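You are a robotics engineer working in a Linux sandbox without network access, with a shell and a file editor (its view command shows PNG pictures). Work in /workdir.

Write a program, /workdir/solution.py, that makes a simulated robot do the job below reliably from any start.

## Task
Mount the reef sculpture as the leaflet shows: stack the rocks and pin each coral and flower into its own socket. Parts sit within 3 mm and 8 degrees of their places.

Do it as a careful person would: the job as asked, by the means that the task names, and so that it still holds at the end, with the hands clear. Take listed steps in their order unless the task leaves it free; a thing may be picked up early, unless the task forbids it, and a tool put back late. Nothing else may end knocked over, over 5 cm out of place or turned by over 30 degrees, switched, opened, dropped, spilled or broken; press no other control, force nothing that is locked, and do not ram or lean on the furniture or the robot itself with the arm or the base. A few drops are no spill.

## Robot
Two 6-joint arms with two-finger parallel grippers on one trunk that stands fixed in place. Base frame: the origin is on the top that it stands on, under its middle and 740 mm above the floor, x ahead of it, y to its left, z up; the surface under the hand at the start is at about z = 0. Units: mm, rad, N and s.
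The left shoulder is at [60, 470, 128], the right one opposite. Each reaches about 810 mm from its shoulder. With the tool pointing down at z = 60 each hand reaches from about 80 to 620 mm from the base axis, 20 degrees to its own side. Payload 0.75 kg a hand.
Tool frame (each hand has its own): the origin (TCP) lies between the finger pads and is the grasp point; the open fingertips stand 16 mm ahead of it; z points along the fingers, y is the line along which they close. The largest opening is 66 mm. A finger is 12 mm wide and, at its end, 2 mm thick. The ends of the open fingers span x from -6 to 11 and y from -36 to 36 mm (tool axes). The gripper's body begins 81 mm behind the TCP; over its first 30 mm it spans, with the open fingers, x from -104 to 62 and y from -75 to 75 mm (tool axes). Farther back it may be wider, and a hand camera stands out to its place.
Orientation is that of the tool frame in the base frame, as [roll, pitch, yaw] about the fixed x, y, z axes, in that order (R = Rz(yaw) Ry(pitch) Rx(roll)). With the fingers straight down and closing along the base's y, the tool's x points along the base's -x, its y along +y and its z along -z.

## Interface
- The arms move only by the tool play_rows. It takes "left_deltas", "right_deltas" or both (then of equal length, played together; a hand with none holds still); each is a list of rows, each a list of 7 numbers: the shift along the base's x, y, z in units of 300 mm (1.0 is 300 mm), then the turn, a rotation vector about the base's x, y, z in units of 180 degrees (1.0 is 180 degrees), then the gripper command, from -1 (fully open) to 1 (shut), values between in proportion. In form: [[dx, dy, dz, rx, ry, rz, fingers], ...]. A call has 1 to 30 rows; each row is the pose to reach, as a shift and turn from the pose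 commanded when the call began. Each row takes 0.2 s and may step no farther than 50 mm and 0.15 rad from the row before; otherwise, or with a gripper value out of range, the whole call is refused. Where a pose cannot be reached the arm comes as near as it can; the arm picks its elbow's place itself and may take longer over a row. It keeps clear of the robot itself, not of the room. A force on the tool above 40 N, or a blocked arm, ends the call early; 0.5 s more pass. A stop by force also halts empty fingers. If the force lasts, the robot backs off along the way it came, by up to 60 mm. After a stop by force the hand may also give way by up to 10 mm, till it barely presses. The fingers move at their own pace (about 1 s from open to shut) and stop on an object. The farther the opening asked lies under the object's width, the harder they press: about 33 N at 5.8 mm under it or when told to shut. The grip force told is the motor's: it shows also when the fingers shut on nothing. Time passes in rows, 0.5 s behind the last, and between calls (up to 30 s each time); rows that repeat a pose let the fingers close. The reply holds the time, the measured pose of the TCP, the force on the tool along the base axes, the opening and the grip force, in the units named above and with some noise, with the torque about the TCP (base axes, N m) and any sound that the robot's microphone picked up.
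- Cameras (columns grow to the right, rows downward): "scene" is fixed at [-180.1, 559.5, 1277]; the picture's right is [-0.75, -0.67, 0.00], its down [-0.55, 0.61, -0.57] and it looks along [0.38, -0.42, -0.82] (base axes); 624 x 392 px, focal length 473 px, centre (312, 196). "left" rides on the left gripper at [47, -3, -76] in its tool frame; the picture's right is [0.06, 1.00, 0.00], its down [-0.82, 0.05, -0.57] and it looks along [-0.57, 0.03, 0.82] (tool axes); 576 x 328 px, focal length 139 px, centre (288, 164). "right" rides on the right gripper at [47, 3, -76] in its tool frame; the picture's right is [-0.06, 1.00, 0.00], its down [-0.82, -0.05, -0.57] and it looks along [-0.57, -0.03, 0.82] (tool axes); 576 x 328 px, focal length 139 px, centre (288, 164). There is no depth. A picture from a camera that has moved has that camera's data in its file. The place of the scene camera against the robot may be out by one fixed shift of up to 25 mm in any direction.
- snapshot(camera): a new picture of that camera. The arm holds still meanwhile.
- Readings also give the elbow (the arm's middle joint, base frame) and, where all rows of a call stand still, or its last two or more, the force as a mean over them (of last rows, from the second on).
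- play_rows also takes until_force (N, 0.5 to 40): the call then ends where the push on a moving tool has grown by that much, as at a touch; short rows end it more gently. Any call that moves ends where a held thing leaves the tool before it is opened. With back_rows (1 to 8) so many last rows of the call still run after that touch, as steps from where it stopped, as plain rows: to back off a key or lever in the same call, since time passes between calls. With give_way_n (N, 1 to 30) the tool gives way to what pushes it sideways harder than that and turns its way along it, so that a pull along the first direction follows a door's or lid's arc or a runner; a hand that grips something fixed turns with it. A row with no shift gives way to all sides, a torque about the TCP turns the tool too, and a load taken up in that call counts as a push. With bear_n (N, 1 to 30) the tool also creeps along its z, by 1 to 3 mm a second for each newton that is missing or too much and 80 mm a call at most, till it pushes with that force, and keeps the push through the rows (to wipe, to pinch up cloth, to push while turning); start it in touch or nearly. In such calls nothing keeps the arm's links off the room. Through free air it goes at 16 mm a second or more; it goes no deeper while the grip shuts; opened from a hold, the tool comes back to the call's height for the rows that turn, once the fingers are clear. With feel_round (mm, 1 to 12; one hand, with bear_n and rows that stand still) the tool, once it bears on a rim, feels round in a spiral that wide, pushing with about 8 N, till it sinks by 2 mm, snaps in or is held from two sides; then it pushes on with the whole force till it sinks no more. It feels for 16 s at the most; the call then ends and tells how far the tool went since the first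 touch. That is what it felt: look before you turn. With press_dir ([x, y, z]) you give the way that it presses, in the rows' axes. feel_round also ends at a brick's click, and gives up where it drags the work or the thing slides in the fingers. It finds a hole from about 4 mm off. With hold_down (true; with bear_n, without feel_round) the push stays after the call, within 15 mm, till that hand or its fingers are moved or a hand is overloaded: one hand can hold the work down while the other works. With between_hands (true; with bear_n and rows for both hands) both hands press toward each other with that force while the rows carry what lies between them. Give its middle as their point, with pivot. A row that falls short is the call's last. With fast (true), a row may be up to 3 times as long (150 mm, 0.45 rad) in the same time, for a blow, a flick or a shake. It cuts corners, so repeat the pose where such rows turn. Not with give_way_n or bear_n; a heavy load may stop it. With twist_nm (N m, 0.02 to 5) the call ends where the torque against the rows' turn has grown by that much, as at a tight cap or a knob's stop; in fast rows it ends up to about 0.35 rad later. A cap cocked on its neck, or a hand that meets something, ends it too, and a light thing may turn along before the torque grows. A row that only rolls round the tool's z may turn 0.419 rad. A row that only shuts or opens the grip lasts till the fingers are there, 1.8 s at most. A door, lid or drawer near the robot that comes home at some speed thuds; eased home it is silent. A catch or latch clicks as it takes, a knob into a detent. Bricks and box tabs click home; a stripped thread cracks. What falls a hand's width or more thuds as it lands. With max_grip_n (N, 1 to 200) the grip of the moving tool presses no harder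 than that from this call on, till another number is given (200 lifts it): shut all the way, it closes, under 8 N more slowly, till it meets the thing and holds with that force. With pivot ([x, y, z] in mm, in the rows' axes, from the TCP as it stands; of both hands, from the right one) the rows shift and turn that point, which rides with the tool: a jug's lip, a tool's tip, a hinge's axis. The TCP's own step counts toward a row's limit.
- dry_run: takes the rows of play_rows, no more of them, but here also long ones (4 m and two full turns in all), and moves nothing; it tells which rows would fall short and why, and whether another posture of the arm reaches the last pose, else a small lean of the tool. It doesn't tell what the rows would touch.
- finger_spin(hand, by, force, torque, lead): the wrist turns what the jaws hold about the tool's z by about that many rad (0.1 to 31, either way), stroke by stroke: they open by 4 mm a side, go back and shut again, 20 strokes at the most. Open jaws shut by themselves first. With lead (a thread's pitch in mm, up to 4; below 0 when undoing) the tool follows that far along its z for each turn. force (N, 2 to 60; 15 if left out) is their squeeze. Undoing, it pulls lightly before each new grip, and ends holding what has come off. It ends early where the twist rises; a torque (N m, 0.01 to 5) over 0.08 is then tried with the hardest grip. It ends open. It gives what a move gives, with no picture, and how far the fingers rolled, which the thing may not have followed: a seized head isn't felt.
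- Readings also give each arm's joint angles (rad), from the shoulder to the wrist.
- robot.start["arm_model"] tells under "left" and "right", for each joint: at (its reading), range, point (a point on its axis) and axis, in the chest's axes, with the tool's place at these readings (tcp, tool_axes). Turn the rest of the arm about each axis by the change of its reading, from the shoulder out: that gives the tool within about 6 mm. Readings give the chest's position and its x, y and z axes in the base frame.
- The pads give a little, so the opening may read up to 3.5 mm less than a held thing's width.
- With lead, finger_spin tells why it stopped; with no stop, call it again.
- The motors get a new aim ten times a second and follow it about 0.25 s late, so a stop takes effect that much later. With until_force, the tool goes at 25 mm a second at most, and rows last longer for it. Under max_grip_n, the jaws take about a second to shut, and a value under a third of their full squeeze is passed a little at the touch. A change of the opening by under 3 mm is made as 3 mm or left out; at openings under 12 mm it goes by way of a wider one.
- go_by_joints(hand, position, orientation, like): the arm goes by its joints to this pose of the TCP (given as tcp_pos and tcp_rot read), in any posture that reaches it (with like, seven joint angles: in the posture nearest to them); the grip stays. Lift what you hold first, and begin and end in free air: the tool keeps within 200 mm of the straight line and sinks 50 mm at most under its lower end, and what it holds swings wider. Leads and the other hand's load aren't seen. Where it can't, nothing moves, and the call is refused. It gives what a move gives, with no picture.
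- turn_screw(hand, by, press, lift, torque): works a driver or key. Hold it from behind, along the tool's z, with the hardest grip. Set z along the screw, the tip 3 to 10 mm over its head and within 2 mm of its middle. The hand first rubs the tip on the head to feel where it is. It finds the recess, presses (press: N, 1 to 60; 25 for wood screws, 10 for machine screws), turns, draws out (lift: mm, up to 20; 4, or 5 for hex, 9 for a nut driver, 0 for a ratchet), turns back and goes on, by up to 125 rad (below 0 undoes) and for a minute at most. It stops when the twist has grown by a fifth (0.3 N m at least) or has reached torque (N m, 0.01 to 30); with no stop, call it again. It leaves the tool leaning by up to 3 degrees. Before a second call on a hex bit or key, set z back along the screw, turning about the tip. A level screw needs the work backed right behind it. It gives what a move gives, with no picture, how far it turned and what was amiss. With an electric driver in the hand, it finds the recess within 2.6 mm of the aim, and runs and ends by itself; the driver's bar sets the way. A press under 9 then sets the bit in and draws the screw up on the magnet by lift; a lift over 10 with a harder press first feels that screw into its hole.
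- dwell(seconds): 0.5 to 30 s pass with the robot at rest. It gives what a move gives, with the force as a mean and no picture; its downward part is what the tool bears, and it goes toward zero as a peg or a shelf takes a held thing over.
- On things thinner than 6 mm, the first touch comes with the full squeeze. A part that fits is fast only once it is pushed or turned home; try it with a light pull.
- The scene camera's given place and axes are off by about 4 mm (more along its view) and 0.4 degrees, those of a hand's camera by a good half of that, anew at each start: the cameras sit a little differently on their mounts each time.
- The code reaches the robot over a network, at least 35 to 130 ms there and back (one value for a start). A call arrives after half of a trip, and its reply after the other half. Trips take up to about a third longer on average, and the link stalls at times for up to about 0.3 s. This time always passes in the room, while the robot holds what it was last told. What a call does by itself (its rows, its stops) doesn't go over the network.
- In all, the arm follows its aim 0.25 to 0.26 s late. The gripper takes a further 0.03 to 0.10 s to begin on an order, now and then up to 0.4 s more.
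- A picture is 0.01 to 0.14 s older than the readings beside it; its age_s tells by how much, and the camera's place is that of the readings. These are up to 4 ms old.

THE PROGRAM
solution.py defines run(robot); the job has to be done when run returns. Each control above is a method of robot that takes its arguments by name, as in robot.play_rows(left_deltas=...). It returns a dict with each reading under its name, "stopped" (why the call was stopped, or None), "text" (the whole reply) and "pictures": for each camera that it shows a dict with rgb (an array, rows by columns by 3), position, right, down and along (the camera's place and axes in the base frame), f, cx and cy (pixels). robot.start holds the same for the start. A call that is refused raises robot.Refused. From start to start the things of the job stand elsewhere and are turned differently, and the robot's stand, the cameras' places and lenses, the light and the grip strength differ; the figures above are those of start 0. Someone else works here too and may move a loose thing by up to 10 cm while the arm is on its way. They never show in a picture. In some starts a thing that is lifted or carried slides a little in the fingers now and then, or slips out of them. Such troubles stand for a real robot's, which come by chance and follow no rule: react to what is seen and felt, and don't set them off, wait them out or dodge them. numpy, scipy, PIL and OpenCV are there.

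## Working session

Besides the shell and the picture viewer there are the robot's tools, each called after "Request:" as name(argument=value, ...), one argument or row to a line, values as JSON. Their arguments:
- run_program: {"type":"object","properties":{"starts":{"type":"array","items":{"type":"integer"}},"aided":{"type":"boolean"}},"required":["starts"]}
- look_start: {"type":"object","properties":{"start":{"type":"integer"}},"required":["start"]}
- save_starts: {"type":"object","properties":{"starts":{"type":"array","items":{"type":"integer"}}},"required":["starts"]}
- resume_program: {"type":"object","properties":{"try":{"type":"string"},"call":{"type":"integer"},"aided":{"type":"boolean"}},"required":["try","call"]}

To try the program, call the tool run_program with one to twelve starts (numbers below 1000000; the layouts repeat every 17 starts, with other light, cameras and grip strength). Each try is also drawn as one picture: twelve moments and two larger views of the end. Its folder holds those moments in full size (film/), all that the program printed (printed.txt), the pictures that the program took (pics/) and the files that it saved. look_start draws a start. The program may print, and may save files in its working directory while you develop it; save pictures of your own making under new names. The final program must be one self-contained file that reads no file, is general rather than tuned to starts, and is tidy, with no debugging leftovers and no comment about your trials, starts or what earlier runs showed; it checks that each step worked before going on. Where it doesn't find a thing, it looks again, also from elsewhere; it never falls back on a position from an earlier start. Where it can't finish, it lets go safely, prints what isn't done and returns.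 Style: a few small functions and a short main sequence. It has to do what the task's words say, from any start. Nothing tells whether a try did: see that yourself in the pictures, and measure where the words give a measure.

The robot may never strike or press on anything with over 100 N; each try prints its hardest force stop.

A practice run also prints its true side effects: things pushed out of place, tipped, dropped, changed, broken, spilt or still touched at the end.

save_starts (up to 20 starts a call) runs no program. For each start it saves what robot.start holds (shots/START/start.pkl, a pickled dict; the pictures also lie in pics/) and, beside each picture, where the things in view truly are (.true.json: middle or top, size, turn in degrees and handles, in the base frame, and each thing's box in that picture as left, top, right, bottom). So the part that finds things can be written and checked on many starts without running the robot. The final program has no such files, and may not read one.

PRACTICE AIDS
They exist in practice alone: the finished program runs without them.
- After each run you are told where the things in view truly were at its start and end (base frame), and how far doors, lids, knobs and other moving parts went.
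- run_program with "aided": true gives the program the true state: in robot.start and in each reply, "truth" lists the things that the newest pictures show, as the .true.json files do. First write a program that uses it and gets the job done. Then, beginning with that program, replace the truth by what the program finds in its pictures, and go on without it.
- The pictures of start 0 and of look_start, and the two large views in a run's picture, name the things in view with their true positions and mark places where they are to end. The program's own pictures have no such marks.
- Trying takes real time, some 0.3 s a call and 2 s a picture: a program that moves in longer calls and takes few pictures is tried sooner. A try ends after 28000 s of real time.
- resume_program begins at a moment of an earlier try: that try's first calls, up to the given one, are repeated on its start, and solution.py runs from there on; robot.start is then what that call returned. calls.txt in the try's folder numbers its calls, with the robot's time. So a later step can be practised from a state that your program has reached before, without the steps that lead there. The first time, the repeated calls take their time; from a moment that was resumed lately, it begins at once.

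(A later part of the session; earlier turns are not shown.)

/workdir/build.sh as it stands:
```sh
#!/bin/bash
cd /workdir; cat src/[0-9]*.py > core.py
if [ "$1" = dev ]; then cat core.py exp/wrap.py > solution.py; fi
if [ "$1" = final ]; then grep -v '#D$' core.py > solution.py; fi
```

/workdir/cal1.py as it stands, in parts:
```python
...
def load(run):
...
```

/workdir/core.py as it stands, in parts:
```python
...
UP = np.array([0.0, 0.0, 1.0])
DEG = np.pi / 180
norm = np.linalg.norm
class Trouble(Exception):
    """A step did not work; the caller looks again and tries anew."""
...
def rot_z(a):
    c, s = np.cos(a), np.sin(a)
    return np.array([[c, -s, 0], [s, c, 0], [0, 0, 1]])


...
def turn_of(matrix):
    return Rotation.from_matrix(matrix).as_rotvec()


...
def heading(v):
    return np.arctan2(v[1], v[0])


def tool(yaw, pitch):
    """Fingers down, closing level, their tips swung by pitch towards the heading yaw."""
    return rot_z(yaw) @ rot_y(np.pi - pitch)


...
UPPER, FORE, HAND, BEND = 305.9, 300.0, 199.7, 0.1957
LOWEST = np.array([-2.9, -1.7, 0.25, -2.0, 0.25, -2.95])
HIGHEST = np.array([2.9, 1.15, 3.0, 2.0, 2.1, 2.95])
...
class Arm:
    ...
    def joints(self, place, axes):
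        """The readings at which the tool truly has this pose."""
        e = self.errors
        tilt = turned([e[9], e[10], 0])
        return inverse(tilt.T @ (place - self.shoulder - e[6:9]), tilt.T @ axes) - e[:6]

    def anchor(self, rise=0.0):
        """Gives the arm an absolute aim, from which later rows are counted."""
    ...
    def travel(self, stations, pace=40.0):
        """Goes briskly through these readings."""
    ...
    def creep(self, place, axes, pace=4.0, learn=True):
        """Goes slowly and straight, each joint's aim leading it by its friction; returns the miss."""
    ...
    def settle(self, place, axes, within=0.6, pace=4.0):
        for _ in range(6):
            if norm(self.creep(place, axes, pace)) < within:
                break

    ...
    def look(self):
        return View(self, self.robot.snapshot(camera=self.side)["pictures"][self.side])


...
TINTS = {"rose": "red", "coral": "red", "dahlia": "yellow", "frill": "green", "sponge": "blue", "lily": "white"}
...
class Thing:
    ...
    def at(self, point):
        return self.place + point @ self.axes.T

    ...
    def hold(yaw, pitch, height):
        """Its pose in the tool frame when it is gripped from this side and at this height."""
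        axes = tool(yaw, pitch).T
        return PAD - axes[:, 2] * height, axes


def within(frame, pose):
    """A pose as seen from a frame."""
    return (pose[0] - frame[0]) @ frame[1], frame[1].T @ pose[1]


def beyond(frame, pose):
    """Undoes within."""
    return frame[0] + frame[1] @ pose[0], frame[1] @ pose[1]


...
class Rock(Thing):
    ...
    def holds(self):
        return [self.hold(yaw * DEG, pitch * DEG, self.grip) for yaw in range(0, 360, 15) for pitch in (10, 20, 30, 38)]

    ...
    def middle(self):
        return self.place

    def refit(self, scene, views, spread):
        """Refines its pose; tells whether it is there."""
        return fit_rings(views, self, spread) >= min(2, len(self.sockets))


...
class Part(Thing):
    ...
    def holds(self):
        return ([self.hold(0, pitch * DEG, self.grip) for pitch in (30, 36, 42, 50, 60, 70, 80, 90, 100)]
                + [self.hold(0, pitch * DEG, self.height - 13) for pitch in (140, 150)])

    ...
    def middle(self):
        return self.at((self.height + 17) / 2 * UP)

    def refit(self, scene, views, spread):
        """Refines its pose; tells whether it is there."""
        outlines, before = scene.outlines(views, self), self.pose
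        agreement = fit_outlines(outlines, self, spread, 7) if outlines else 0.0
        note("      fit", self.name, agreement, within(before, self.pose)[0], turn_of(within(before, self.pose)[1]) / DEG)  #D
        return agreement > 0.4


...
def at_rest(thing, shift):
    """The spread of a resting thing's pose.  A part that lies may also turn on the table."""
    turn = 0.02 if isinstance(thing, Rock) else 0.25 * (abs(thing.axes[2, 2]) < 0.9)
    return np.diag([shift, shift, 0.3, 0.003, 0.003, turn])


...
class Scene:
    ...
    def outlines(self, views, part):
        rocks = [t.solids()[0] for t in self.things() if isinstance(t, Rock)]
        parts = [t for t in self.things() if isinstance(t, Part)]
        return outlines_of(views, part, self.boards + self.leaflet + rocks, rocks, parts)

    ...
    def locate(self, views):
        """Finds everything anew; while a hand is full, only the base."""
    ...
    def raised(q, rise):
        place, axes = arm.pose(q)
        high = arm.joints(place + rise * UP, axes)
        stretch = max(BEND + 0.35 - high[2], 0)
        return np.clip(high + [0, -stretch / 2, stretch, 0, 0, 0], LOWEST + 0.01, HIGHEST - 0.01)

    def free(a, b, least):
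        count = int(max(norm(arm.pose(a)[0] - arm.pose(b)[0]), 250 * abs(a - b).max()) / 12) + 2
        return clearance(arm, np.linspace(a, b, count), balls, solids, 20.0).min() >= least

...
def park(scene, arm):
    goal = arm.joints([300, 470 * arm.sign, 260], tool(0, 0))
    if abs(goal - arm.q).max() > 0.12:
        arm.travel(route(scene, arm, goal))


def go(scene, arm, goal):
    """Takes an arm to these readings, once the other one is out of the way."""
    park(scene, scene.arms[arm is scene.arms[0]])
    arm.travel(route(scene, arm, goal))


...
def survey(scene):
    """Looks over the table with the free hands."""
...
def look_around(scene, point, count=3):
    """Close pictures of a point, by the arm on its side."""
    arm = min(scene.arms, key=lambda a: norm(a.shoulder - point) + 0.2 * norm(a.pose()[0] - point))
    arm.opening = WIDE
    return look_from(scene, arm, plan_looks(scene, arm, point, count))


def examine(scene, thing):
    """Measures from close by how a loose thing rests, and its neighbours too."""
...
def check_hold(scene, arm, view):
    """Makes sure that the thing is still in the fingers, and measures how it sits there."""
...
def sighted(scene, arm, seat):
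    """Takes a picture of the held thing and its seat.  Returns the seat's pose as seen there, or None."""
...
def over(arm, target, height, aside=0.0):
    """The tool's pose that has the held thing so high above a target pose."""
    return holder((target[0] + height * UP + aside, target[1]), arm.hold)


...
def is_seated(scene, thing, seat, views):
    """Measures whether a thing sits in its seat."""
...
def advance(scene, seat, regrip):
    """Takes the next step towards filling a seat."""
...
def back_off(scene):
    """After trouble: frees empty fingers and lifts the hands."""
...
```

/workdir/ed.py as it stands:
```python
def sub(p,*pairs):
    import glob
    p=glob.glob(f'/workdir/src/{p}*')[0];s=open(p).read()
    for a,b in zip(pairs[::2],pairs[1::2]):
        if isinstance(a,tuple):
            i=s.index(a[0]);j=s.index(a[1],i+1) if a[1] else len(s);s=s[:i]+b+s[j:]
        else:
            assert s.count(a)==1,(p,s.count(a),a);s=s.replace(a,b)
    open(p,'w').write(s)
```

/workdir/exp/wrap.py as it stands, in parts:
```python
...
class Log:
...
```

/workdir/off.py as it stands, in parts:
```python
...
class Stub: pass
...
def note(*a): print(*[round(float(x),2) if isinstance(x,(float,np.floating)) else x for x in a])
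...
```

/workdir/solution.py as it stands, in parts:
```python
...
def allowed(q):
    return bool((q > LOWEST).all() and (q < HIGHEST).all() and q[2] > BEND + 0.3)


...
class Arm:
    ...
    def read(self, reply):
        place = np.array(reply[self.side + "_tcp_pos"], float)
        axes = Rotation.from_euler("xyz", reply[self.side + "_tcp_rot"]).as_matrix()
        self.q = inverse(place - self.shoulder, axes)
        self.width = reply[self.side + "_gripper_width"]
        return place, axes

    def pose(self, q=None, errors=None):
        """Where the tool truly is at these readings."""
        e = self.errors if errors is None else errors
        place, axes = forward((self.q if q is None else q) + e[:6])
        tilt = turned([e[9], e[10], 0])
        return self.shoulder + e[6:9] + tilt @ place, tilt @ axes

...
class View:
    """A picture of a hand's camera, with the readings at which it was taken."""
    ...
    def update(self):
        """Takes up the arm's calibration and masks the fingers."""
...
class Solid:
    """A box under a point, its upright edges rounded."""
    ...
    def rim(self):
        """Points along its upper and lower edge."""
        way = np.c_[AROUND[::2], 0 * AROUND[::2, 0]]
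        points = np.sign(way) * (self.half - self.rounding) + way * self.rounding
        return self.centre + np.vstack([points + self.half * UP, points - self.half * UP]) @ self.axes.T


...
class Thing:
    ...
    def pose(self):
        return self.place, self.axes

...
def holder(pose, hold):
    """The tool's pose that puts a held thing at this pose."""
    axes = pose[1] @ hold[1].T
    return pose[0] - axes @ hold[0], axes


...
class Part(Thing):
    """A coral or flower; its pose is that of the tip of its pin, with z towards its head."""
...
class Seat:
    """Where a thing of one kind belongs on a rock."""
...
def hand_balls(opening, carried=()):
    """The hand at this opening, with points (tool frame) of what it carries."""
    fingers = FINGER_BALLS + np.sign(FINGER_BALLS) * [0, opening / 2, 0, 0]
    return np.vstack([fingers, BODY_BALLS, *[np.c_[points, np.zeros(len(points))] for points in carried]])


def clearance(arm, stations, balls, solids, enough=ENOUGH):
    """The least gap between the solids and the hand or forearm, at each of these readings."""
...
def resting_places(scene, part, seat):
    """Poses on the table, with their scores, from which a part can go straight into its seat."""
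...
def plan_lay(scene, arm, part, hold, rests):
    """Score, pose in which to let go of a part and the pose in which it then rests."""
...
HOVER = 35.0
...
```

```bash
cd /workdir && python3 - <<'E'
from ed import sub
sub('35','''        return fit_rings(views, self, spread) >= min(2, len(self.sockets))''','''        return fit_rings(views, self, spread) >= min(2, len(self.sockets))''',
'''def fit_rings(views, rock, spread, reach=4.0):
    """Refines a rock's pose, given the spread of its shift and turn.  Returns how many rings agree."""
''','''def fit_rings(views, rock, spread):
    """Refines a rock's pose, given the spread of its shift and turn.  Returns how many rings agree."""
    reach = max(4.0, np.round(2.5 * spread[:3, :3].max()))
''')
sub('70',('def check_hold','def pick'),'''def check_hold(scene, arm, view):
    """Makes sure that the thing is still in the fingers, and measures how it sits there."""
    thing = arm.held
    if arm.width < thing.width - 12:
        arm.held = None
        raise Trouble(f"the {thing.name} has slipped out")
    thing.pose = beyond(view.tool, arm.hold)
    spread = np.kron(np.eye(2), rot_z(heading(view.tool[1][:, 1]))) * [0.7, 1.2, 4.0, 0.05, 0.02, 0.02]
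    if thing.refit(scene, [view], spread):
        note("      hold", thing.place - beyond(view.tool, arm.hold)[0], turn_of(within(view.tool, thing.pose)[1] @ arm.hold[1].T) / DEG, arm.width)  #D
        arm.hold = within(view.tool, thing.pose)
    else:
        note("      hold not seen")  #D


''',
'''        return (rock.at(seat.point), rock.axes) if rings >= 2 else None''','''        return (rock.at(seat.point), rock.axes) if rings else None''',
('def sight_seat','    forwards ='),'''def sight_seat(scene, arm, seat, turn):
    """Brings the held thing over its seat and returns the seat's pose as seen from there."""
    target, seen = beyond(seat.pose, (0 * UP, rot_z(turn))), None
    go(scene, arm, arm.joints(*over(arm, target, arm.held.entry + 34)))
    for height in (arm.held.entry + 16, None):
        seen = sighted(scene, arm, seat) or seen
        target = beyond(seen, (0 * UP, rot_z(turn))) if seen else target
        if height and (seen or scene.fresh):
            arm.settle(*over(arm, target, height), 1.5)
    if not (seen or scene.fresh):
        raise Trouble(f"the place of the {seat.name} is not where it was")
    return target


def set_in(scene, arm, seat, turn, short):
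    """Feels the held thing into its seat and lets go."""
    thing, target = arm.held, sight_seat(scene, arm, seat, turn)
''',
'''    examine(scene, thing)
    arm, hold''','''    scene.fresh = False
    examine(scene, thing)
    arm, hold''',
'''    scene.locate(views)
''','''    scene.locate(views)
    scene.fresh = True
''')
sub('50','''        self.parts, self.boards, self.leaflet = [], [], []
''','''        self.parts, self.boards, self.leaflet = [], [], []
        self.fresh = False    # whether the table was surveyed since a thing was last taken
''')
sub('90',('def fill',None),'''def next_seat(scene):
    """The rocks come first, then the sockets from below and from the far side; those that gave trouble wait."""
    waiting = [seat for seat in scene.seats if not seat.thing]
    if waiting and waiting[0].name not in TINTS:
        return waiting[0]
    return min(waiting, key=lambda s: (s.misses // 3, scene.rocks.index(s.rock), -s.point[0]), default=None)


def run(robot):
    scene = Scene(robot)
    for arm in scene.arms:
        arm.anchor()
    lost, seat, troubles = True, None, 0
    while troubles < 6:
        try:
            if lost:
                back_off(scene)
                survey(scene)
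                lost = False
            if not any(arm.held for arm in scene.arms):
                seat, misses = next_seat(scene), 0
                if seat is None:
                    break
                note("=====", seat.name, seat.rock.name, seat.point)  #D
            advance(scene, seat, misses > 1)
        except (Trouble, robot.Refused) as trouble:
            note("TROUBLE", trouble)  #D
            lost, troubles, misses = True, troubles + 1, misses + 1
            if seat:
                seat.misses += 1
    for arm in scene.arms:
        park(scene, arm)
    robot.snapshot(camera="scene")  #D
    note("open", [seat.name for seat in scene.seats if not seat.thing])  #D
''')
sub('50','self.name, self.rock, self.point, self.thing = name, rock, point, None','self.name, self.rock, self.point, self.thing, self.misses = name, rock, point, None, 0')
sub('90','lost, seat, troubles = True, None, 0','lost, seat, troubles, misses = True, None, 0, 0')
E
./build.sh dev
```

```text
(no output)
```

Request:
run_program(
  starts=[3],
  aided=true,
)

```text
start 3: the program ran to its end; ended at 799 s after 577 calls; force stops 0; side effects: rf rose2 is still touched; picture: runs/010_start3/film.png
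truly, at the start (base frame, mm): reef base middle [350.0, 60.0, 27.0], turned -90.0 degrees; middle rock middle [445.0, 350.0, 46.0], turned -84.0 degrees; peak rock middle [245.0, 285.0, 39.0], turned -90.0 degrees; pinned rose middle [70.0, -265.0, 17.0], turned 145.0 degrees; pinned tube sponge middle [245.0, 435.0, 32.0], turned 51.0 degrees; pinned dahlia middle [395.0, -240.0, 26.0], turned 114.0 degrees; pinned branch coral middle [372.0, 493.0, 20.0], turned -8.0 degrees; pinned lettuce coral middle [490.0, -373.0, 20.0], turned -129.0 degrees; pinned rose middle [529.0, -194.0, 17.0], turned 97.0 degrees; pinned tube sponge middle [395.0, -165.0, 32.0], turned 67.0 degrees; pinned dahlia middle [325.0, 285.0, 26.0], turned 4.0 degrees; pinned lettuce coral middle [245.0, 360.0, 27.0], turned 98.0 degrees; pinned branch coral middle [478.0, -443.0, 20.0], turned 107.0 degrees; pinned lettuce coral middle [320.0, -315.0, 27.0], turned 20.0 degrees; pinned rose middle [189.0, -247.0, 17.0], turned -55.0 degrees; pinned branch coral middle [302.0, 587.0, 20.0], turned -41.0 degrees
truly, at the end (base frame, mm): reef base middle [350.0, 60.0, 27.0], turned -90.0 degrees; middle rock middle [350.0, 59.0, 68.0], turned -90.0 degrees; peak rock middle [350.0, 59.0, 94.0], turned -90.0 degrees; pinned rose middle [70.0, -265.0, 17.0], turned 145.0 degrees; pinned tube sponge middle [245.0, 435.0, 32.0], turned 51.0 degrees; pinned dahlia middle [395.0, -240.0, 26.0], turned 114.0 degrees; pinned branch coral middle [372.0, 493.0, 20.0], turned -8.0 degrees; pinned rose middle [529.0, -194.0, 17.0], turned 97.0 degrees; pinned tube sponge middle [395.0, -165.0, 32.0], turned 67.0 degrees; pinned dahlia middle [325.0, 285.0, 26.0], turned 4.0 degrees; pinned lettuce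 coral middle [245.0, 360.0, 27.0], turned 98.0 degrees; pinned branch coral middle [478.0, -443.0, 20.0], turned 107.0 degrees; pinned lettuce coral middle [436.0, 26.0, 49.0], turned -46.0 degrees; pinned rose middle [295.0, -470.0, 241.0], turned 122.0 degrees; pinned branch coral middle [302.0, 587.0, 20.0], turned -41.0 degrees; pinned dahlia middle [603.0, -270.0, 19.0], turned 73.0 degrees
[575 792s] lay 6.88 [136.8 -98.4   2.5]
[576 797s] TROUBLE the right arm finds no free way
[577 797s] open ['rose', 'coral', 'sponge', 'frill', 'dahlia', 'dahlia', 'coral', 'sponge', 'rose', 'frill', 'rose', 'rose', 'sponge', 'coral', 'dahlia', 'lily']
```

```bash
cd /workdir; grep -v '^\[[0-9]* [0-9]*s\] \(rose\|coral\|dahlia\|frill\|sponge\|lily\|board\|leaflet\) ' runs/010_start3/out.txt | cut -c1-170
```

```text
[100 113s] base [0.29] [353.6  60.7  42.1] [-0.   0.1 -0.1]
[100 113s] base [0.29] [353.6  60.7  42.1] [-0.   0.1 -0.1]
[100 113s] middle rock [0.29] [449.1 350.7  52.9] [-0.1 -0.   6. ]
[100 113s] peak rock [0.3] [248.7 286.   57.1] [0. 0. 0.]
[100 113s] ===== middle rock base [ 0.   0.  32.8]
[107 154s] examined middle rock True [449.2 350.8  52.7] 0 92
[107 154s] grip middle rock left score 9.73 pick 7.47 hold 20.0
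[112 165s]       at grip [-0.2  0.3  0.6]
[117 172s] TROUBLE the left arm was stopped: stopped in row 6 (left hand): the held thing left the tool; the commanded pose is now the measured one
[216 286s] base [0.29] [353.6  60.7  42.1] [ 0.   0.1 -0. ]
[216 286s] middle rock [0.29] [443.3 352.3  52.7] [-0.1 -0.   6. ]
[216 286s] peak rock [0.3] [248.8 286.1  57.2] [0. 0. 0.]
[216 286s] ===== middle rock base [ 0.   0.  32.8]
[223 317s] examined middle rock True [443.2 352.3  52.8] 0 124
[223 317s] grip middle rock left score 9.76 pick 7.5 hold 20.0
[228 328s]       at grip [-0.4 -0.2 -0.4]
[233 334s]       hold [ 0.4 -0.4 -0.1] [ 0.3 -0.8  0.3] 25.3
[233 334s] seat plan 7.53 (0.0, 0.0)
[235 337s]       hold [-0.1  0.  -0.2] [ 0.3 -0.2  0.3] 25.3
[235 337s]       seat 1 [-0.2 -0.2  0. ]
[240 343s]       hold [ 0.   0.2 -0.1] [ 0.6 -0.2  0.1] 25.3
[240 343s]       seat 1 [-0.3 -0.2  0. ]
[246 350s]       over (0, 0) [ 0.8 -1.1  0.2]
[249 354s]       in 2.98 99 [ 1.4 -1.7  8. ]
[253 358s]       over (2.5, 0) [-0.2 -0.5 -0. ]
[258 365s]       in -1.11 1.67 [-0.5  0.3  1.7]
[268 378s] seated middle rock True [ 0.8 -0.5  0.2] [ 0.2 -0.2 -0.2]
[268 378s] ===== peak rock middle rock [ 0.  0. 37.]
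[274 389s] examined peak rock True [248.7 285.7  57.1] 0 0
[274 389s] grip peak rock left score 9.88 pick 7.97 hold 20.0
[284 404s]       at grip [-0.9  1.  -2. ]
[289 410s]       hold [-0.1 -0.1  0.6] [0. 0. 0.] 53.1
[289 410s] seat plan 7.47 (0.0, 0.0)
[291 413s]       hold [ 0.   0.  -0.1] [-0. -0.  0.] 53.1
[291 413s]       seat 3 [-0.3  0.1 -0. ]
[295 417s]       hold [-0. -0. -0.] [0. 0. 0.] 53.1
[295 417s]       seat 3 [-0.5 -0.3  0. ]
[301 424s]       over (0, 0) [-0.  -0.7  1.1]
[306 432s]       in -0.9 0.4 [-0.1 -0.7  0.4]
[316 446s] seated peak rock True [ 0.1 -0.4  0.1] [ 0.1 -0.  -0.2]
[316 446s] ===== frill base [ 85.6 -34.3 -13. ]
[323 461s]     frill [(np.float64(0.81), 0), (np.float64(0.73), 64), (np.float64(0.73), 64), (np.float64(0.72), 64)]
[323 461s] examined frill True [ 322.7 -314.1    6.8] 0 138
[323 461s] grip frill right score -0.47 pick 6.78 hold 50.0
[326 472s]       fit frill 0.81 [-1.5  0.3  0. ] [-0. -0.  0.]
[331 480s]       at grip [-0.5 -0.3 -0.5]
[336 486s]       fit frill 0.82 [1.8 0.5 1. ] [-0.1 -0.   0. ]
[336 486s]       hold [-1.7 -0.8  1. ] [ 0.1 -0.  -0.1] 31.8
[336 486s] seat plan -0.56 (np.float64(2.0943951023931953), 0.0)
[338 490s]       fit frill 0.83 [ 0.5  0.3 -0.7] [ 0.3 -0.2  0. ]
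[338 490s]       hold [-0.5  0.2 -0.8] [-0.2 -0.2  0.2] 31.6
[338 490s]       seat 4 [-0.1  0.5 -0.1]
[338 490s]       ring [ 0.   0.2 -0.1]
[343 497s]       fit frill 0.82 [1.  0.2 0. ] [ 0.3 -1.8  0. ]
[343 497s]       hold [-0.6  0.8  0. ] [-0.2 -1.8  0.2] 31.6
[343 497s]       seat 4 [0.2 0.5 0.3]
[343 497s]       ring [0.3 0.1 0.3]
[349 504s]       over (0, 0) [-0.4  0.  -1.6]
[354 510s]       in -4.1 0.48 [-1.  -0.6  0.5]
[359 516s]       fit frill 0.8 [ 0.8 -0.7 -0.2] [-0.   0.2 -0. ]
[359 516s] seated frill True [ 0.8 -0.7 -0.2]
[359 516s] ===== rose base [ 85.6  34.3 -13. ]
[365 526s]     rose [(np.float64(0.82), 0), (np.float64(0.69), 58), (np.float64(0.69), 58), (np.float64(0.68), 58)]
[365 526s] examined rose True [ 192.4 -246.1   -1.8] 0 79
[365 526s] grip rose right score 6.61 pick 5.73 hold 30.0
[367 530s]       fit rose 0.8 [-1.  -0.2 -0.2] [-0. -0.  0.]
[373 539s]       at grip [ 0.7  0.2 -0.2]
[378 545s]       fit rose 0.83 [1.8 0.9 0.2] [-0.3  4.   0. ]
[378 545s]       hold [-1.8 -0.9  0.3] [ 0.2  4.  -0.2] 32.3
[378 545s] seat plan -inf (np.float64(0.0), 0.0)
[378 545s] lay 6.89 [136.8 -98.4   2.5]
[378 545s] TROUBLE the right arm finds no free way
[428 609s] base [0.28] [353.7  60.6  42.1] [ 0.   0.2 -0.1]
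[428 609s] seat plan -inf (np.float64(0.0), 0.0)
[428 609s] lay 6.87 [136.8 -98.4   2.5]
[429 615s] TROUBLE the right arm finds no free way
[477 670s] base [0.28] [353.6  60.5  41.8] [ 0.1  0.2 -0.1]
[477 670s] seat plan -inf (np.float64(0.0), 0.0)
[477 670s] lay 6.84 [136.8 -98.4   2.5]
[478 676s] TROUBLE the right arm finds no free way
[526 730s] base [0.28] [353.7  60.5  41.9] [ 0.2  0.1 -0.1]
[526 730s] seat plan -inf (np.float64(0.0), 0.0)
[526 730s] lay 6.86 [136.8 -98.4   2.5]
[527 736s] TROUBLE the right arm finds no free way
[575 792s] base [0.28] [353.6  60.6  41.9] [ 0.   0.1 -0.1]
[575 792s] seat plan -inf (np.float64(0.0), 0.0)
[575 792s] lay 6.88 [136.8 -98.4   2.5]
[576 797s] TROUBLE the right arm finds no free way
[577 797s] open ['rose', 'coral', 'sponge', 'frill', 'dahlia', 'dahlia', 'coral', 'sponge', 'rose', 'frill', 'rose', 'rose', 'sponge', 'coral', 'dahlia', 'lily']
```

```bash
cd /workdir && export OMP_NUM_THREADS=1 OPENBLAS_NUM_THREADS=1 && cat >> exp/wrap.py <<'E'
def dump(scene):
    things = [*scene.rocks, *scene.parts] + [a.held for a in scene.arms if a.held and a.held not in scene.parts and a.held not in scene.rocks]
    ix = lambda t: None if t is None else things.index(t)
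    d = dict(things=[(t.name, t.place, t.axes, t.mounted) for t in things],
             arms=[{**{k: v for k, v in vars(a).items() if k not in ("robot", "held")}, "held": ix(a.held)} for a in scene.arms],
             seats=[(s.name, scene.rocks.index(s.rock), s.point, ix(s.thing)) for s in scene.seats],
             solids={k: [vars(s) for s in getattr(scene, k)] for k in ("furniture", "boards", "leaflet")})
    with open("scenes.pkl", "ab") as f: pickle.dump((Log.count, d), f)
E
cat >> off.py <<'E'
def scenes(d):
    f=open(f'runs/{d}/scenes.pkl','rb');D={}
    while True:
        try: k,x=pickle.load(f);D[k]=x
        except Exception: return D
def scene_at(d,call):
    D=scenes(d);x=D[max(k for k in D if k<=call)]
    r=Stub();r.start=pics(pickle.load(open(f'runs/{d}/log.pkl','rb'))[2]);S=Scene(r)
    T=list(S.rocks)+[Part(n,p,a) for n,p,a,m in x['things'][3:]]
    for t,(n,p,a,m) in zip(T,x['things']): t.place,t.axes,t.mounted=p,a,m
    S.parts=T[3:]
    for a,v in zip(S.arms,x['arms']): vars(a).update(v);a.held=None if v['held'] is None else T[v['held']]
    S.seats=[Seat(n,S.rocks[k],p) for n,k,p,t in x['seats']]
    for s,(n,k,p,t) in zip(S.seats,x['seats']): s.thing=None if t is None else T[t]
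    for k,l in x['solids'].items():
        o=[]
        for v in l: s=Solid.__new__(Solid);vars(s).update(v);o.append(s)
        setattr(S,k,o)
    return S
def views_of(d,S,lo,hi):
    V={};keep=[(a.q,a.width) for a in S.arms];f=open(f'runs/{d}/log.pkl','rb')
    for k in range(hi+1):
        try: n,kw,rep=pickle.load(f)
        except Exception: break
        if 'left_tcp_pos' in rep:
            for a in S.arms: a.read(rep)
        if k>=lo and n=='snapshot' and kw['camera']!='scene':
            V[k]=View(S.arms[kw['camera']=='right'],pics(rep)['pictures'][kw['camera']]);V[k].truth=rep.get('truth')
    for a,(q,w) in zip(S.arms,keep): a.q,a.width=q,w
    return V
E
cat > replay.py <<'E'
import sys,os,pickle
d=os.path.abspath('runs/'+sys.argv[1]);stop=int(sys.argv[2])
import solution,cv2
f=open(d+'/log.pkl','rb')
def pics(r): return {**r,'pictures':{k:{**p,'rgb':cv2.imdecode(p['rgb'],-1)} for k,p in (r.get('pictures') or {}).items()}}
class R:
    class Refused(Exception): pass
    start=pics(pickle.load(f)[2]);n=0
    def __getattr__(s,name):
        def g(**kw):
            R.n+=1
            if R.n>stop: raise KeyboardInterrupt
            n,k,r=pickle.load(f);assert n==name,(R.n,n,name);return pics(r)
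        return g
os.makedirs('/tmp/rp',exist_ok=True);os.chdir('/tmp/rp')
if os.path.exists('scenes.pkl'): os.remove('scenes.pkl')
try: solution.run(R())
except KeyboardInterrupt: pass
os.system(f'cp scenes.pkl {d}/')
E
python3 - <<'E'
from ed import sub
sub('90','''            note("TROUBLE", trouble)  #D
''','''            note("TROUBLE", trouble)  #D
            dump(scene)  #D
''','''            advance(scene, seat, misses > 1)
''','''            dump(scene)  #D
            advance(scene, seat, misses > 1)
''')
E
./build.sh dev; time python3 replay.py 010_start3 380; tail -3 /tmp/rp/out.txt
cat > t4.py <<'E'
from off import *
S=scene_at('010_start3',378);arm=S.arms[1];th=arm.held;seat=[s for s in S.seats if s.name=='rose'][0]
print([(s.name,s.point) for s in S.seats if s.name=='rose'])
seat=[s for s in S.seats if s.name=='rose' and s.point[0]>80][0]
score,(pose,rest)=plan_lay(S,arm,th,arm.hold,resting_places(S,th,seat))
p,a=holder(pose,arm.hold);g=arm.joints(p+HOVER*UP,a);print(p,a,g,arm.q,arm.pose()[0])
carried = [(s.rim() - th.place) @ th.axes @ arm.hold[1].T + arm.hold[0] for s in th.solids()]
balls=hand_balls(arm.width,carried)
for r in (0,20,60,100,150,210):
    q=arm.joints(p+(HOVER+r)*UP,a);print(r,q,allowed(q),clearance(arm,[q],balls,S.solids(),50),[(i,round(clearance(arm,[q],balls,[s],50)[0])) for i,s in enumerate(S.solids()) if clearance(arm,[q],balls,[s],50)<25])
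p,a=arm.pose()
for r in (0,20,60,100,150,210):
    q=arm.joints(p+(r)*UP,a);print(r,q,allowed(q),clearance(arm,[q],balls,S.solids(),50))
E
python3 t4.py
```

```text
[378 545s] seat plan -inf (np.float64(0.0), 0.0)
[378 545s] lay 6.89 [136.8 -98.4   2.5]
[378 545s] TROUBLE the right arm finds no free way
[('rose', array([-85.6, -34.3, -13. ])), ('rose', array([ 85.6,  34.3, -13. ])), ('rose', array([-43.8,  35.8, -13. ])), ('rose', array([  0. , -64.1, -13. ]))]
[142.51 -71.89  28.7 ] [[-0.16 -0.98 -0.07]
 [-0.9   0.17 -0.4 ]
 [ 0.41  0.   -0.91]] [1.36 0.54 1.39 0.03 1.64 0.01] [ 0.74  0.08  2.13  0.4   1.36 -2.52] [ 195.28 -246.72   70.1 ]
0 [1.36 0.54 1.39 0.03 1.64 0.01] True [11] [(1, 11)]
20 [1.36 0.51 1.36 0.03 1.69 0.01] True [11] [(1, 11)]
60 [1.36 0.47 1.29 0.03 1.81 0.01] True [11] [(1, 11)]
100 [1.36 0.45 1.19 0.03 1.93 0.01] True [11] [(1, 11)]
150 [1.35 0.45 1.02 0.03 2.09 0.  ] True [11] [(1, 11)]
210 [1.35 0.52 0.7  0.03 2.34 0.  ] False [11] [(1, 11)]
0 [ 0.74  0.08  2.13  0.4   1.36 -2.52] True [16]
20 [ 0.74  0.04  2.1   0.39  1.43 -2.49] True [34]
60 [ 0.74 -0.03  2.03  0.39  1.55 -2.44] True [50]
100 [ 0.74 -0.08  1.95  0.39  1.68 -2.4 ] True [50]
150 [ 0.74 -0.11  1.81  0.4   1.84 -2.34] True [50]
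210 [ 0.74 -0.12  1.62  0.42  2.03 -2.26] True [50]
real	0m55.300s
user	0m56.436s
sys	0m0.997s
```

```bash
cd /workdir && export OMP_NUM_THREADS=1 OPENBLAS_NUM_THREADS=1 && python3 - <<'E'
from ed import sub
sub('60',('    def raised(q, rise)','    def free'),'',
'''def route(scene, arm, goal):''','''def raised(arm, q, rise):
    """Readings that have the tool higher up, and nearer where the arm is too short."""
    place, axes = arm.pose(q)
    high = arm.joints(place + rise * UP, axes)
    stretch = max(BEND + 0.35 - high[2], 0)
    return np.clip(high + [0, -stretch / 2, stretch, 0, 0, 0], LOWEST + 0.01, HIGHEST - 0.01)


def route(scene, arm, goal):''',
('    for via in ([], [hub]):','    raise Trouble(f"the {arm.side} arm finds'),'''    for room, via in product((18, 8, 3), ([], [hub])):
        for up, down in sorted(product((20, 60, 100, 150, 210), repeat=2), key=sum):
            over = [raised(arm, arm.q, up), *via, raised(arm, goal, down)]
            if (all(free(a, b, room) for a, b in zip(over, over[1:]))
                    and free(arm.q, over[0], min(ends[0], 6) - 3) and free(over[-1], goal, min(ends[1], 6) - 3)):
                return over + [goal]
''',
'not 15 < lean < 66','not 4 < lean < 66','part.holds()[:5]','part.holds()[:7]')
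sub('40','(30, 36, 42, 50, 60, 70, 80, 90, 100)','(12, 21, 30, 36, 42, 50, 60, 70, 80, 90, 100)')
sub('70',('def is_seated',None),'''def is_seated(scene, thing, seat, views):
    """Measures whether a thing sits in its seat, and notes it."""
    thing.pose = seat.pose
    if isinstance(thing, Rock):
        rock = copy(seat.rock)
        spread = np.diag([2, 2, 2, 0.02, 0.02, 0.02])
        there = rock.refit(scene, views, at_rest(rock, 2)) and thing.refit(scene, views, spread)
        offset, turn = within((rock.at(seat.point), rock.axes), thing.pose)
        thing.pose = beyond(seat.pose, (offset, turn))
        note("seated", thing.name, there, offset, turn_of(turn) / DEG)  #D
        thing.mounted = there and norm(offset) < 2.5 and norm(turn_of(turn)) < 4 * DEG
    else:
        there = thing.refit(scene, views, np.diag([0.6, 0.6, 3, 0.01, 0.01, 0]))
        note("seated", thing.name, there, thing.place - seat.pose[0])  #D
        thing.mounted = there and thing.place[2] - seat.pose[0][2] < 2.5
        thing.pose = seat.pose if thing.mounted else thing.pose
    seat.thing = thing if thing.mounted else None
    return thing.mounted


''','''    scene.locate(views)
    scene.fresh = True
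''','''    scene.locate(views)
    scene.fresh = True
    for seat in scene.seats:
        for thing in scene.things():
            if (not seat.thing and not thing.mounted and thing.name == seat.name
                    and norm(thing.place - seat.pose[0]) < 5):
                is_seated(scene, thing, seat, views)
''')
sub('90',('    if not is_seated(scene, thing, seat, [arm.look()]','def back_off'),'''    if not (isinstance(thing, Part) and is_seated(scene, thing, seat, [arm.look()])
            or is_seated(scene, thing, seat, look_around(scene, thing.middle()))):
        raise Trouble(f"the {thing.name} does not sit right")


def inspect(scene):
    """Looks the finished sculpture over from close by."""
    views = []
    for seat in reversed([seat for seat in scene.seats if seat.thing]):
        thing = seat.thing
        if isinstance(thing, Part) and sum(outline.range < 150 for outline in scene.outlines(views, thing)) < 2:
            views += look_around(scene, thing.middle(), 2)
    faults = [seat.name for seat in scene.seats if seat.thing and not is_seated(scene, seat.thing, seat, views)]
    if faults:
        raise Trouble(f"out of place: {', '.join(faults)}")


''',
('        place, axes = arm.pose()\n        if place[2] < 150','def next_seat'),'''        place, axes = arm.pose()
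        if place[2] < 150:
            arm.creep(place + 25 * UP, axes, 6.0, learn=False)
            arm.travel([raised(arm, arm.q, rise) for rise in np.linspace(0, 175 - place[2], 4)[1:]])


''',
'''                if seat is None:
                    break
''','''                if seat is None:
                    inspect(scene)
                    break
''','while troubles < 6','while troubles < 5')
E
./build.sh dev; cat t3.py
```

```text
from off import *
for s in (0,7,15):
    S=pickle.load(open(f'v/scene{s}.pkl','rb'))
    for p in S.parts: p.__init__(p.name,p.place,p.axes)
    for a in S.arms: a.q=a.joints([300,470*a.sign,260],tool(0,0));a.width=66
    for seat in S.seats[:2] + sorted(S.seats[2:], key=lambda s: (round(s.pose[0][2] / 20), -s.point[0])):
        t=time.time();out=[];core.note=lambda *a:out.append(' '.join(str(round(float(x),1)) if isinstance(x,float) else str(x) for x in a));n=core.note
        try:
            th=thing_for(S,seat);n('==',seat.name,seat.point,th.place.round(),round(np.arccos(th.axes[2,2])/DEG))
            for k in range(3):
                arm,hold,th.pose=plan_grip(S,th,seat);arm.held=th;sc,way=plan_seat(S,arm,th,hold,seat);n('seat',sc,way and (round(way[0]/DEG),way[1]))
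                if sc>-3: break
                sc,way=plan_lay(S,arm,th,hold,resting_places(S,th,seat));n('lay',sc,way[1][0].round(),round(np.arccos(way[0][1][2,2])/DEG));th.pose=way[1];arm.held=None
            arm.held=None
        except Trouble as e: print(out,'TROUBLE',e);continue
        if len(out)>3 or sc<4: print(' | '.join(out))
        th.pose=seat.pose;th.mounted=True;seat.thing=th
```

```bash
cd /workdir && export OMP_NUM_THREADS=1 OPENBLAS_NUM_THREADS=1 && time python3 t3.py | cut -c1-330
```

```text
== coral [-85.6  34.3 -13. ] [437. 448.  40.] 180 | grip coral left score 2.4 pick 1.1 hold 140.0 | seat -inf None | lay 6.2 [135.  87.   2.] 100 | grip coral left score 9.0 pick 7.0 hold 36.0 | seat 6.9 (320, 0.0)
[] TROUBLE no loose rose is in sight
== dahlia [  0. 111. -13.] [305. 443.  37.] 180 | grip dahlia left score 2.8 pick 1.6 hold 140.0 | seat -inf None | lay 6.0 [189.  56.   2.] 100 | grip dahlia left score 9.1 pick 7.2 hold 30.0 | seat 6.9 (290, 0.0)
['== rose [-43.8  35.8 -13. ] [ 598. -317.   16.] 90'] TROUBLE the rose cannot be gripped where it is
== rose [-85.6 -34.3 -13. ] [ 324. -524.   33.] 180 | grip rose right score 2.8 pick 1.6 hold 140.0 | seat -inf None | lay 6.0 [ 177. -102.    2.] 100 | grip rose right score 9.0 pick 7.0 hold 36.0 | seat 6.9 (30, 0.0)
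real	0m36.860s
user	0m34.053s
sys	0m2.792s
```

Request:
run_program(
  starts=[4,7],
  aided=true,
)

```text
start 4: the program ran to its end; ended at 554 s after 382 calls; force stops 0; side effects: rf rose2 is still touched; picture: runs/011_start4/film.png
truly, at the start (base frame, mm): reef base middle [350.0, 60.0, 27.0], turned -90.0 degrees; middle rock middle [445.0, 350.0, 46.0], turned -84.0 degrees; peak rock middle [245.0, 285.0, 39.0], turned -90.0 degrees; pinned rose middle [245.0, -315.0, 24.0], turned -121.0 degrees; pinned tube sponge middle [161.0, 382.0, 25.0], turned 33.0 degrees; pinned dahlia middle [406.0, -453.0, 19.0], turned -152.0 degrees; pinned branch coral middle [485.0, 506.0, 20.0], turned -7.0 degrees; pinned lettuce coral middle [641.0, -427.0, 20.0], turned -154.0 degrees; pinned rose middle [91.0, -340.0, 17.0], turned 165.0 degrees; pinned tube sponge middle [395.0, -165.0, 32.0], turned 67.0 degrees; pinned dahlia middle [297.0, 546.0, 19.0], turned 63.0 degrees; pinned lettuce coral middle [245.0, 360.0, 27.0], turned 98.0 degrees; pinned branch coral middle [504.0, -77.0, 20.0], turned -89.0 degrees; pinned lettuce coral middle [320.0, -315.0, 27.0], turned 20.0 degrees; pinned rose middle [98.0, -277.0, 17.0], turned -136.0 degrees; pinned branch coral middle [502.0, 181.0, 20.0], turned 143.0 degrees
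truly, at the end (base frame, mm): reef base middle [350.0, 60.0, 27.0], turned -90.0 degrees; middle rock middle [350.0, 60.0, 68.0], turned -90.0 degrees; peak rock middle [351.0, 59.0, 94.0], turned -90.0 degrees; pinned rose middle [141.0, -83.0, 11.0], turned -71.0 degrees; pinned tube sponge middle [161.0, 382.0, 25.0], turned 33.0 degrees; pinned dahlia middle [406.0, -453.0, 19.0], turned -152.0 degrees; pinned branch coral middle [485.0, 506.0, 20.0], turned -7.0 degrees; pinned lettuce coral middle [641.0, -427.0, 20.0], turned -154.0 degrees; pinned rose middle [91.0, -340.0, 17.0], turned 165.0 degrees; pinned tube sponge middle [395.0, -165.0, 32.0], turned 67.0 degrees; pinned dahlia middle [297.0, 546.0, 19.0], turned 63.0 degrees; pinned lettuce coral middle [245.0, 360.0, 27.0], turned 98.0 degrees; pinned branch coral middle [504.0, -77.0, 20.0], turned -89.0 degrees; pinned lettuce coral middle [436.0, 26.0, 49.0], turned -8.0 degrees; pinned rose middle [11.0, -230.0, 194.0], turned -75.0 degrees; pinned branch coral middle [502.0, 181.0, 20.0], turned 143.0 degrees
  File "solution.py", line 1104, in route
    raise Trouble(f"the {arm.side} arm finds no free way")
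<run_path>.Trouble: the right arm finds no free way

start 7: the program ran to its end; ended at 1877 s after 1314 calls; force stops 0; side effects: none; picture: runs/011_start7/film.png
truly, at the start (base frame, mm): reef base middle [350.0, -40.0, 27.0], turned -90.0 degrees; middle rock middle [445.0, 250.0, 46.0], turned -84.0 degrees; peak rock middle [245.0, 185.0, 39.0], turned -90.0 degrees; pinned rose middle [201.0, -536.0, 17.0], turned 56.0 degrees; pinned tube sponge middle [171.0, 302.0, 25.0], turned 102.0 degrees; pinned dahlia middle [395.0, -340.0, 26.0], turned 114.0 degrees; pinned branch coral middle [325.0, 260.0, 27.0], turned -43.0 degrees; pinned lettuce coral middle [470.0, -415.0, 27.0], turned -58.0 degrees; pinned rose middle [616.0, -312.0, 17.0], turned -21.0 degrees; pinned tube sponge middle [591.0, -425.0, 25.0], turned -48.0 degrees; pinned dahlia middle [309.0, 444.0, 19.0], turned 9.0 degrees; pinned lettuce coral middle [245.0, 260.0, 27.0], turned 98.0 degrees; pinned branch coral middle [395.0, -415.0, 27.0], turned 161.0 degrees; pinned lettuce coral middle [319.0, -540.0, 20.0], turned 111.0 degrees; pinned rose middle [245.0, -340.0, 24.0], turned -168.0 degrees; pinned branch coral middle [280.0, 460.0, 10.0], turned 39.0 degrees
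truly, at the end (base frame, mm): reef base middle [350.0, -40.0, 27.0], turned -90.0 degrees; middle rock middle [350.0, -40.0, 68.0], turned -91.0 degrees; peak rock middle [350.0, -40.0, 94.0], turned -90.0 degrees; pinned rose middle [349.0, -104.0, 79.0], turned -17.0 degrees; pinned tube sponge middle [403.0, 50.0, 54.0], turned 113.0 degrees; pinned dahlia middle [395.0, -5.0, 81.0], turned 134.0 degrees; pinned branch coral middle [142.0, 89.0, 10.0], turned -136.0 degrees; pinned lettuce coral middle [436.0, -74.0, 49.0], turned 41.0 degrees; pinned rose middle [616.0, -312.0, 17.0], turned -21.0 degrees; pinned tube sponge middle [297.0, -130.0, 54.0], turned 2.0 degrees; pinned dahlia middle [350.0, 71.0, 48.0], turned 113.0 degrees; pinned lettuce coral middle [297.0, 50.0, 49.0], turned 49.0 degrees; pinned branch coral middle [403.0, -130.0, 49.0], turned -150.0 degrees; pinned lettuce coral middle [319.0, -540.0, 20.0], turned 111.0 degrees; pinned rose middle [264.0, -74.0, 46.0], turned -140.0 degrees; pinned branch coral middle [393.0, -77.0, 82.0], turned -174.0 degrees
[1303 1858s]       fit sponge 0.73 [-0.  -0.2 -0.1] [ 0. -0. -0.]
[1312 1870s] TROUBLE the right arm was stopped: None
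[1314 1876s] open ['coral', 'frill', 'rose', 'sponge', 'lily']
```

```bash
cd /workdir; cat > show.sh <<'E'
#!/bin/bash
grep -v '^\[[0-9]* [0-9]*s\] \(rose\|coral\|dahlia\|frill\|sponge\|lily\|board\|leaflet\|base\|middle rock\|peak rock\) ' runs/$1/out.txt | sed 's/np.float64(\([^)]*\))/\1/g; s/ [0-9]*s\]/]/; s/  */ /g' | cut -c1-170
E
chmod +x show.sh; ./show.sh 011_start4 | tail -42
```

```text
[230] ===== rose base [ 85.6 34.3 -13. ]
[236] rose [(0.83, 0), (0.79, 180), (0.74, 58), (0.73, 58)]
[236] examined rose True [ 242. -312.5 5.6] 0 22
[236] grip rose right score 7.16 pick 7.63 hold 12.0
[238] fit rose 0.83 [-0.4 0.3 0. ] [ 0. -0. 0.]
[241] at grip [ 0.6 -0.1 0. ]
[246] fit rose 0.87 [-0.2 -1. -1.6] [ 0.7 1. -0. ]
[246] hold [ 0.5 -0.9 -1.6] [-0.7 1. 0.2] 31.9
[246] seat plan -inf (0.0, 0.0)
[246] lay 6.85 [136.8 -98.4 2.5]
[257] ===== rose base [ 85.6 34.3 -13. ]
[263] rose [(0.0, 0), (0.0, 58), (0.0, 90), (0.0, 90)]
[263] rose [(0.82, 0), (0.71, 58), (0.71, 58), (0.7, 90)]
[263] examined rose False [ 94. -274.8 -1.6] 0 163
[263] TROUBLE the rose is not where it was
[363] ===== rose base [ 85.6 34.3 -13. ]
[369] rose [(0.77, 180), (0.66, 58), (0.65, 58), (0.64, 58)]
[369] examined rose True [ 8.9 -226.8 32.7] 180 177
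[369] grip rose right score 1.2 pick 0.16 hold 140.0
[371] fit rose 0.74 [-0.2 0.7 0. ] [-0. 0. 0.]
[375] at grip [-0.1 -0.6 0.1]
[380] fit rose 0.76 [ 0.6 0.8 -2.8] [ 0.1 0.6 -0. ]
[380] hold [-0.4 -1. 2.8] [0. 0.6 0. ] 31.6
[380] seat plan -inf None
[380] lay 5.48 [149.3 63.8 2.5]
[380] TROUBLE the right arm finds no free way
[382] TROUBLE the right arm finds no free way
[382] TROUBLE the right arm finds no free way
[382] TROUBLE the right arm finds no free way
Traceback (most recent call last):
 File "solution.py", line 1560, in run
 try: _run(Log(robot))
 ~~~~^^^^^^^^^^^^
 File "solution.py", line 1529, in run
 park(scene, arm)
 ~~~~^^^^^^^^^^^^
 File "solution.py", line 1217, in park
 arm.travel(route(scene, arm, goal))
 ~~~~~^^^^^^^^^^^^^^^^^^
 File "solution.py", line 1104, in route
 raise Trouble(f"the {arm.side} arm finds no free way")
<run_path>.Trouble: the right arm finds no free way
```

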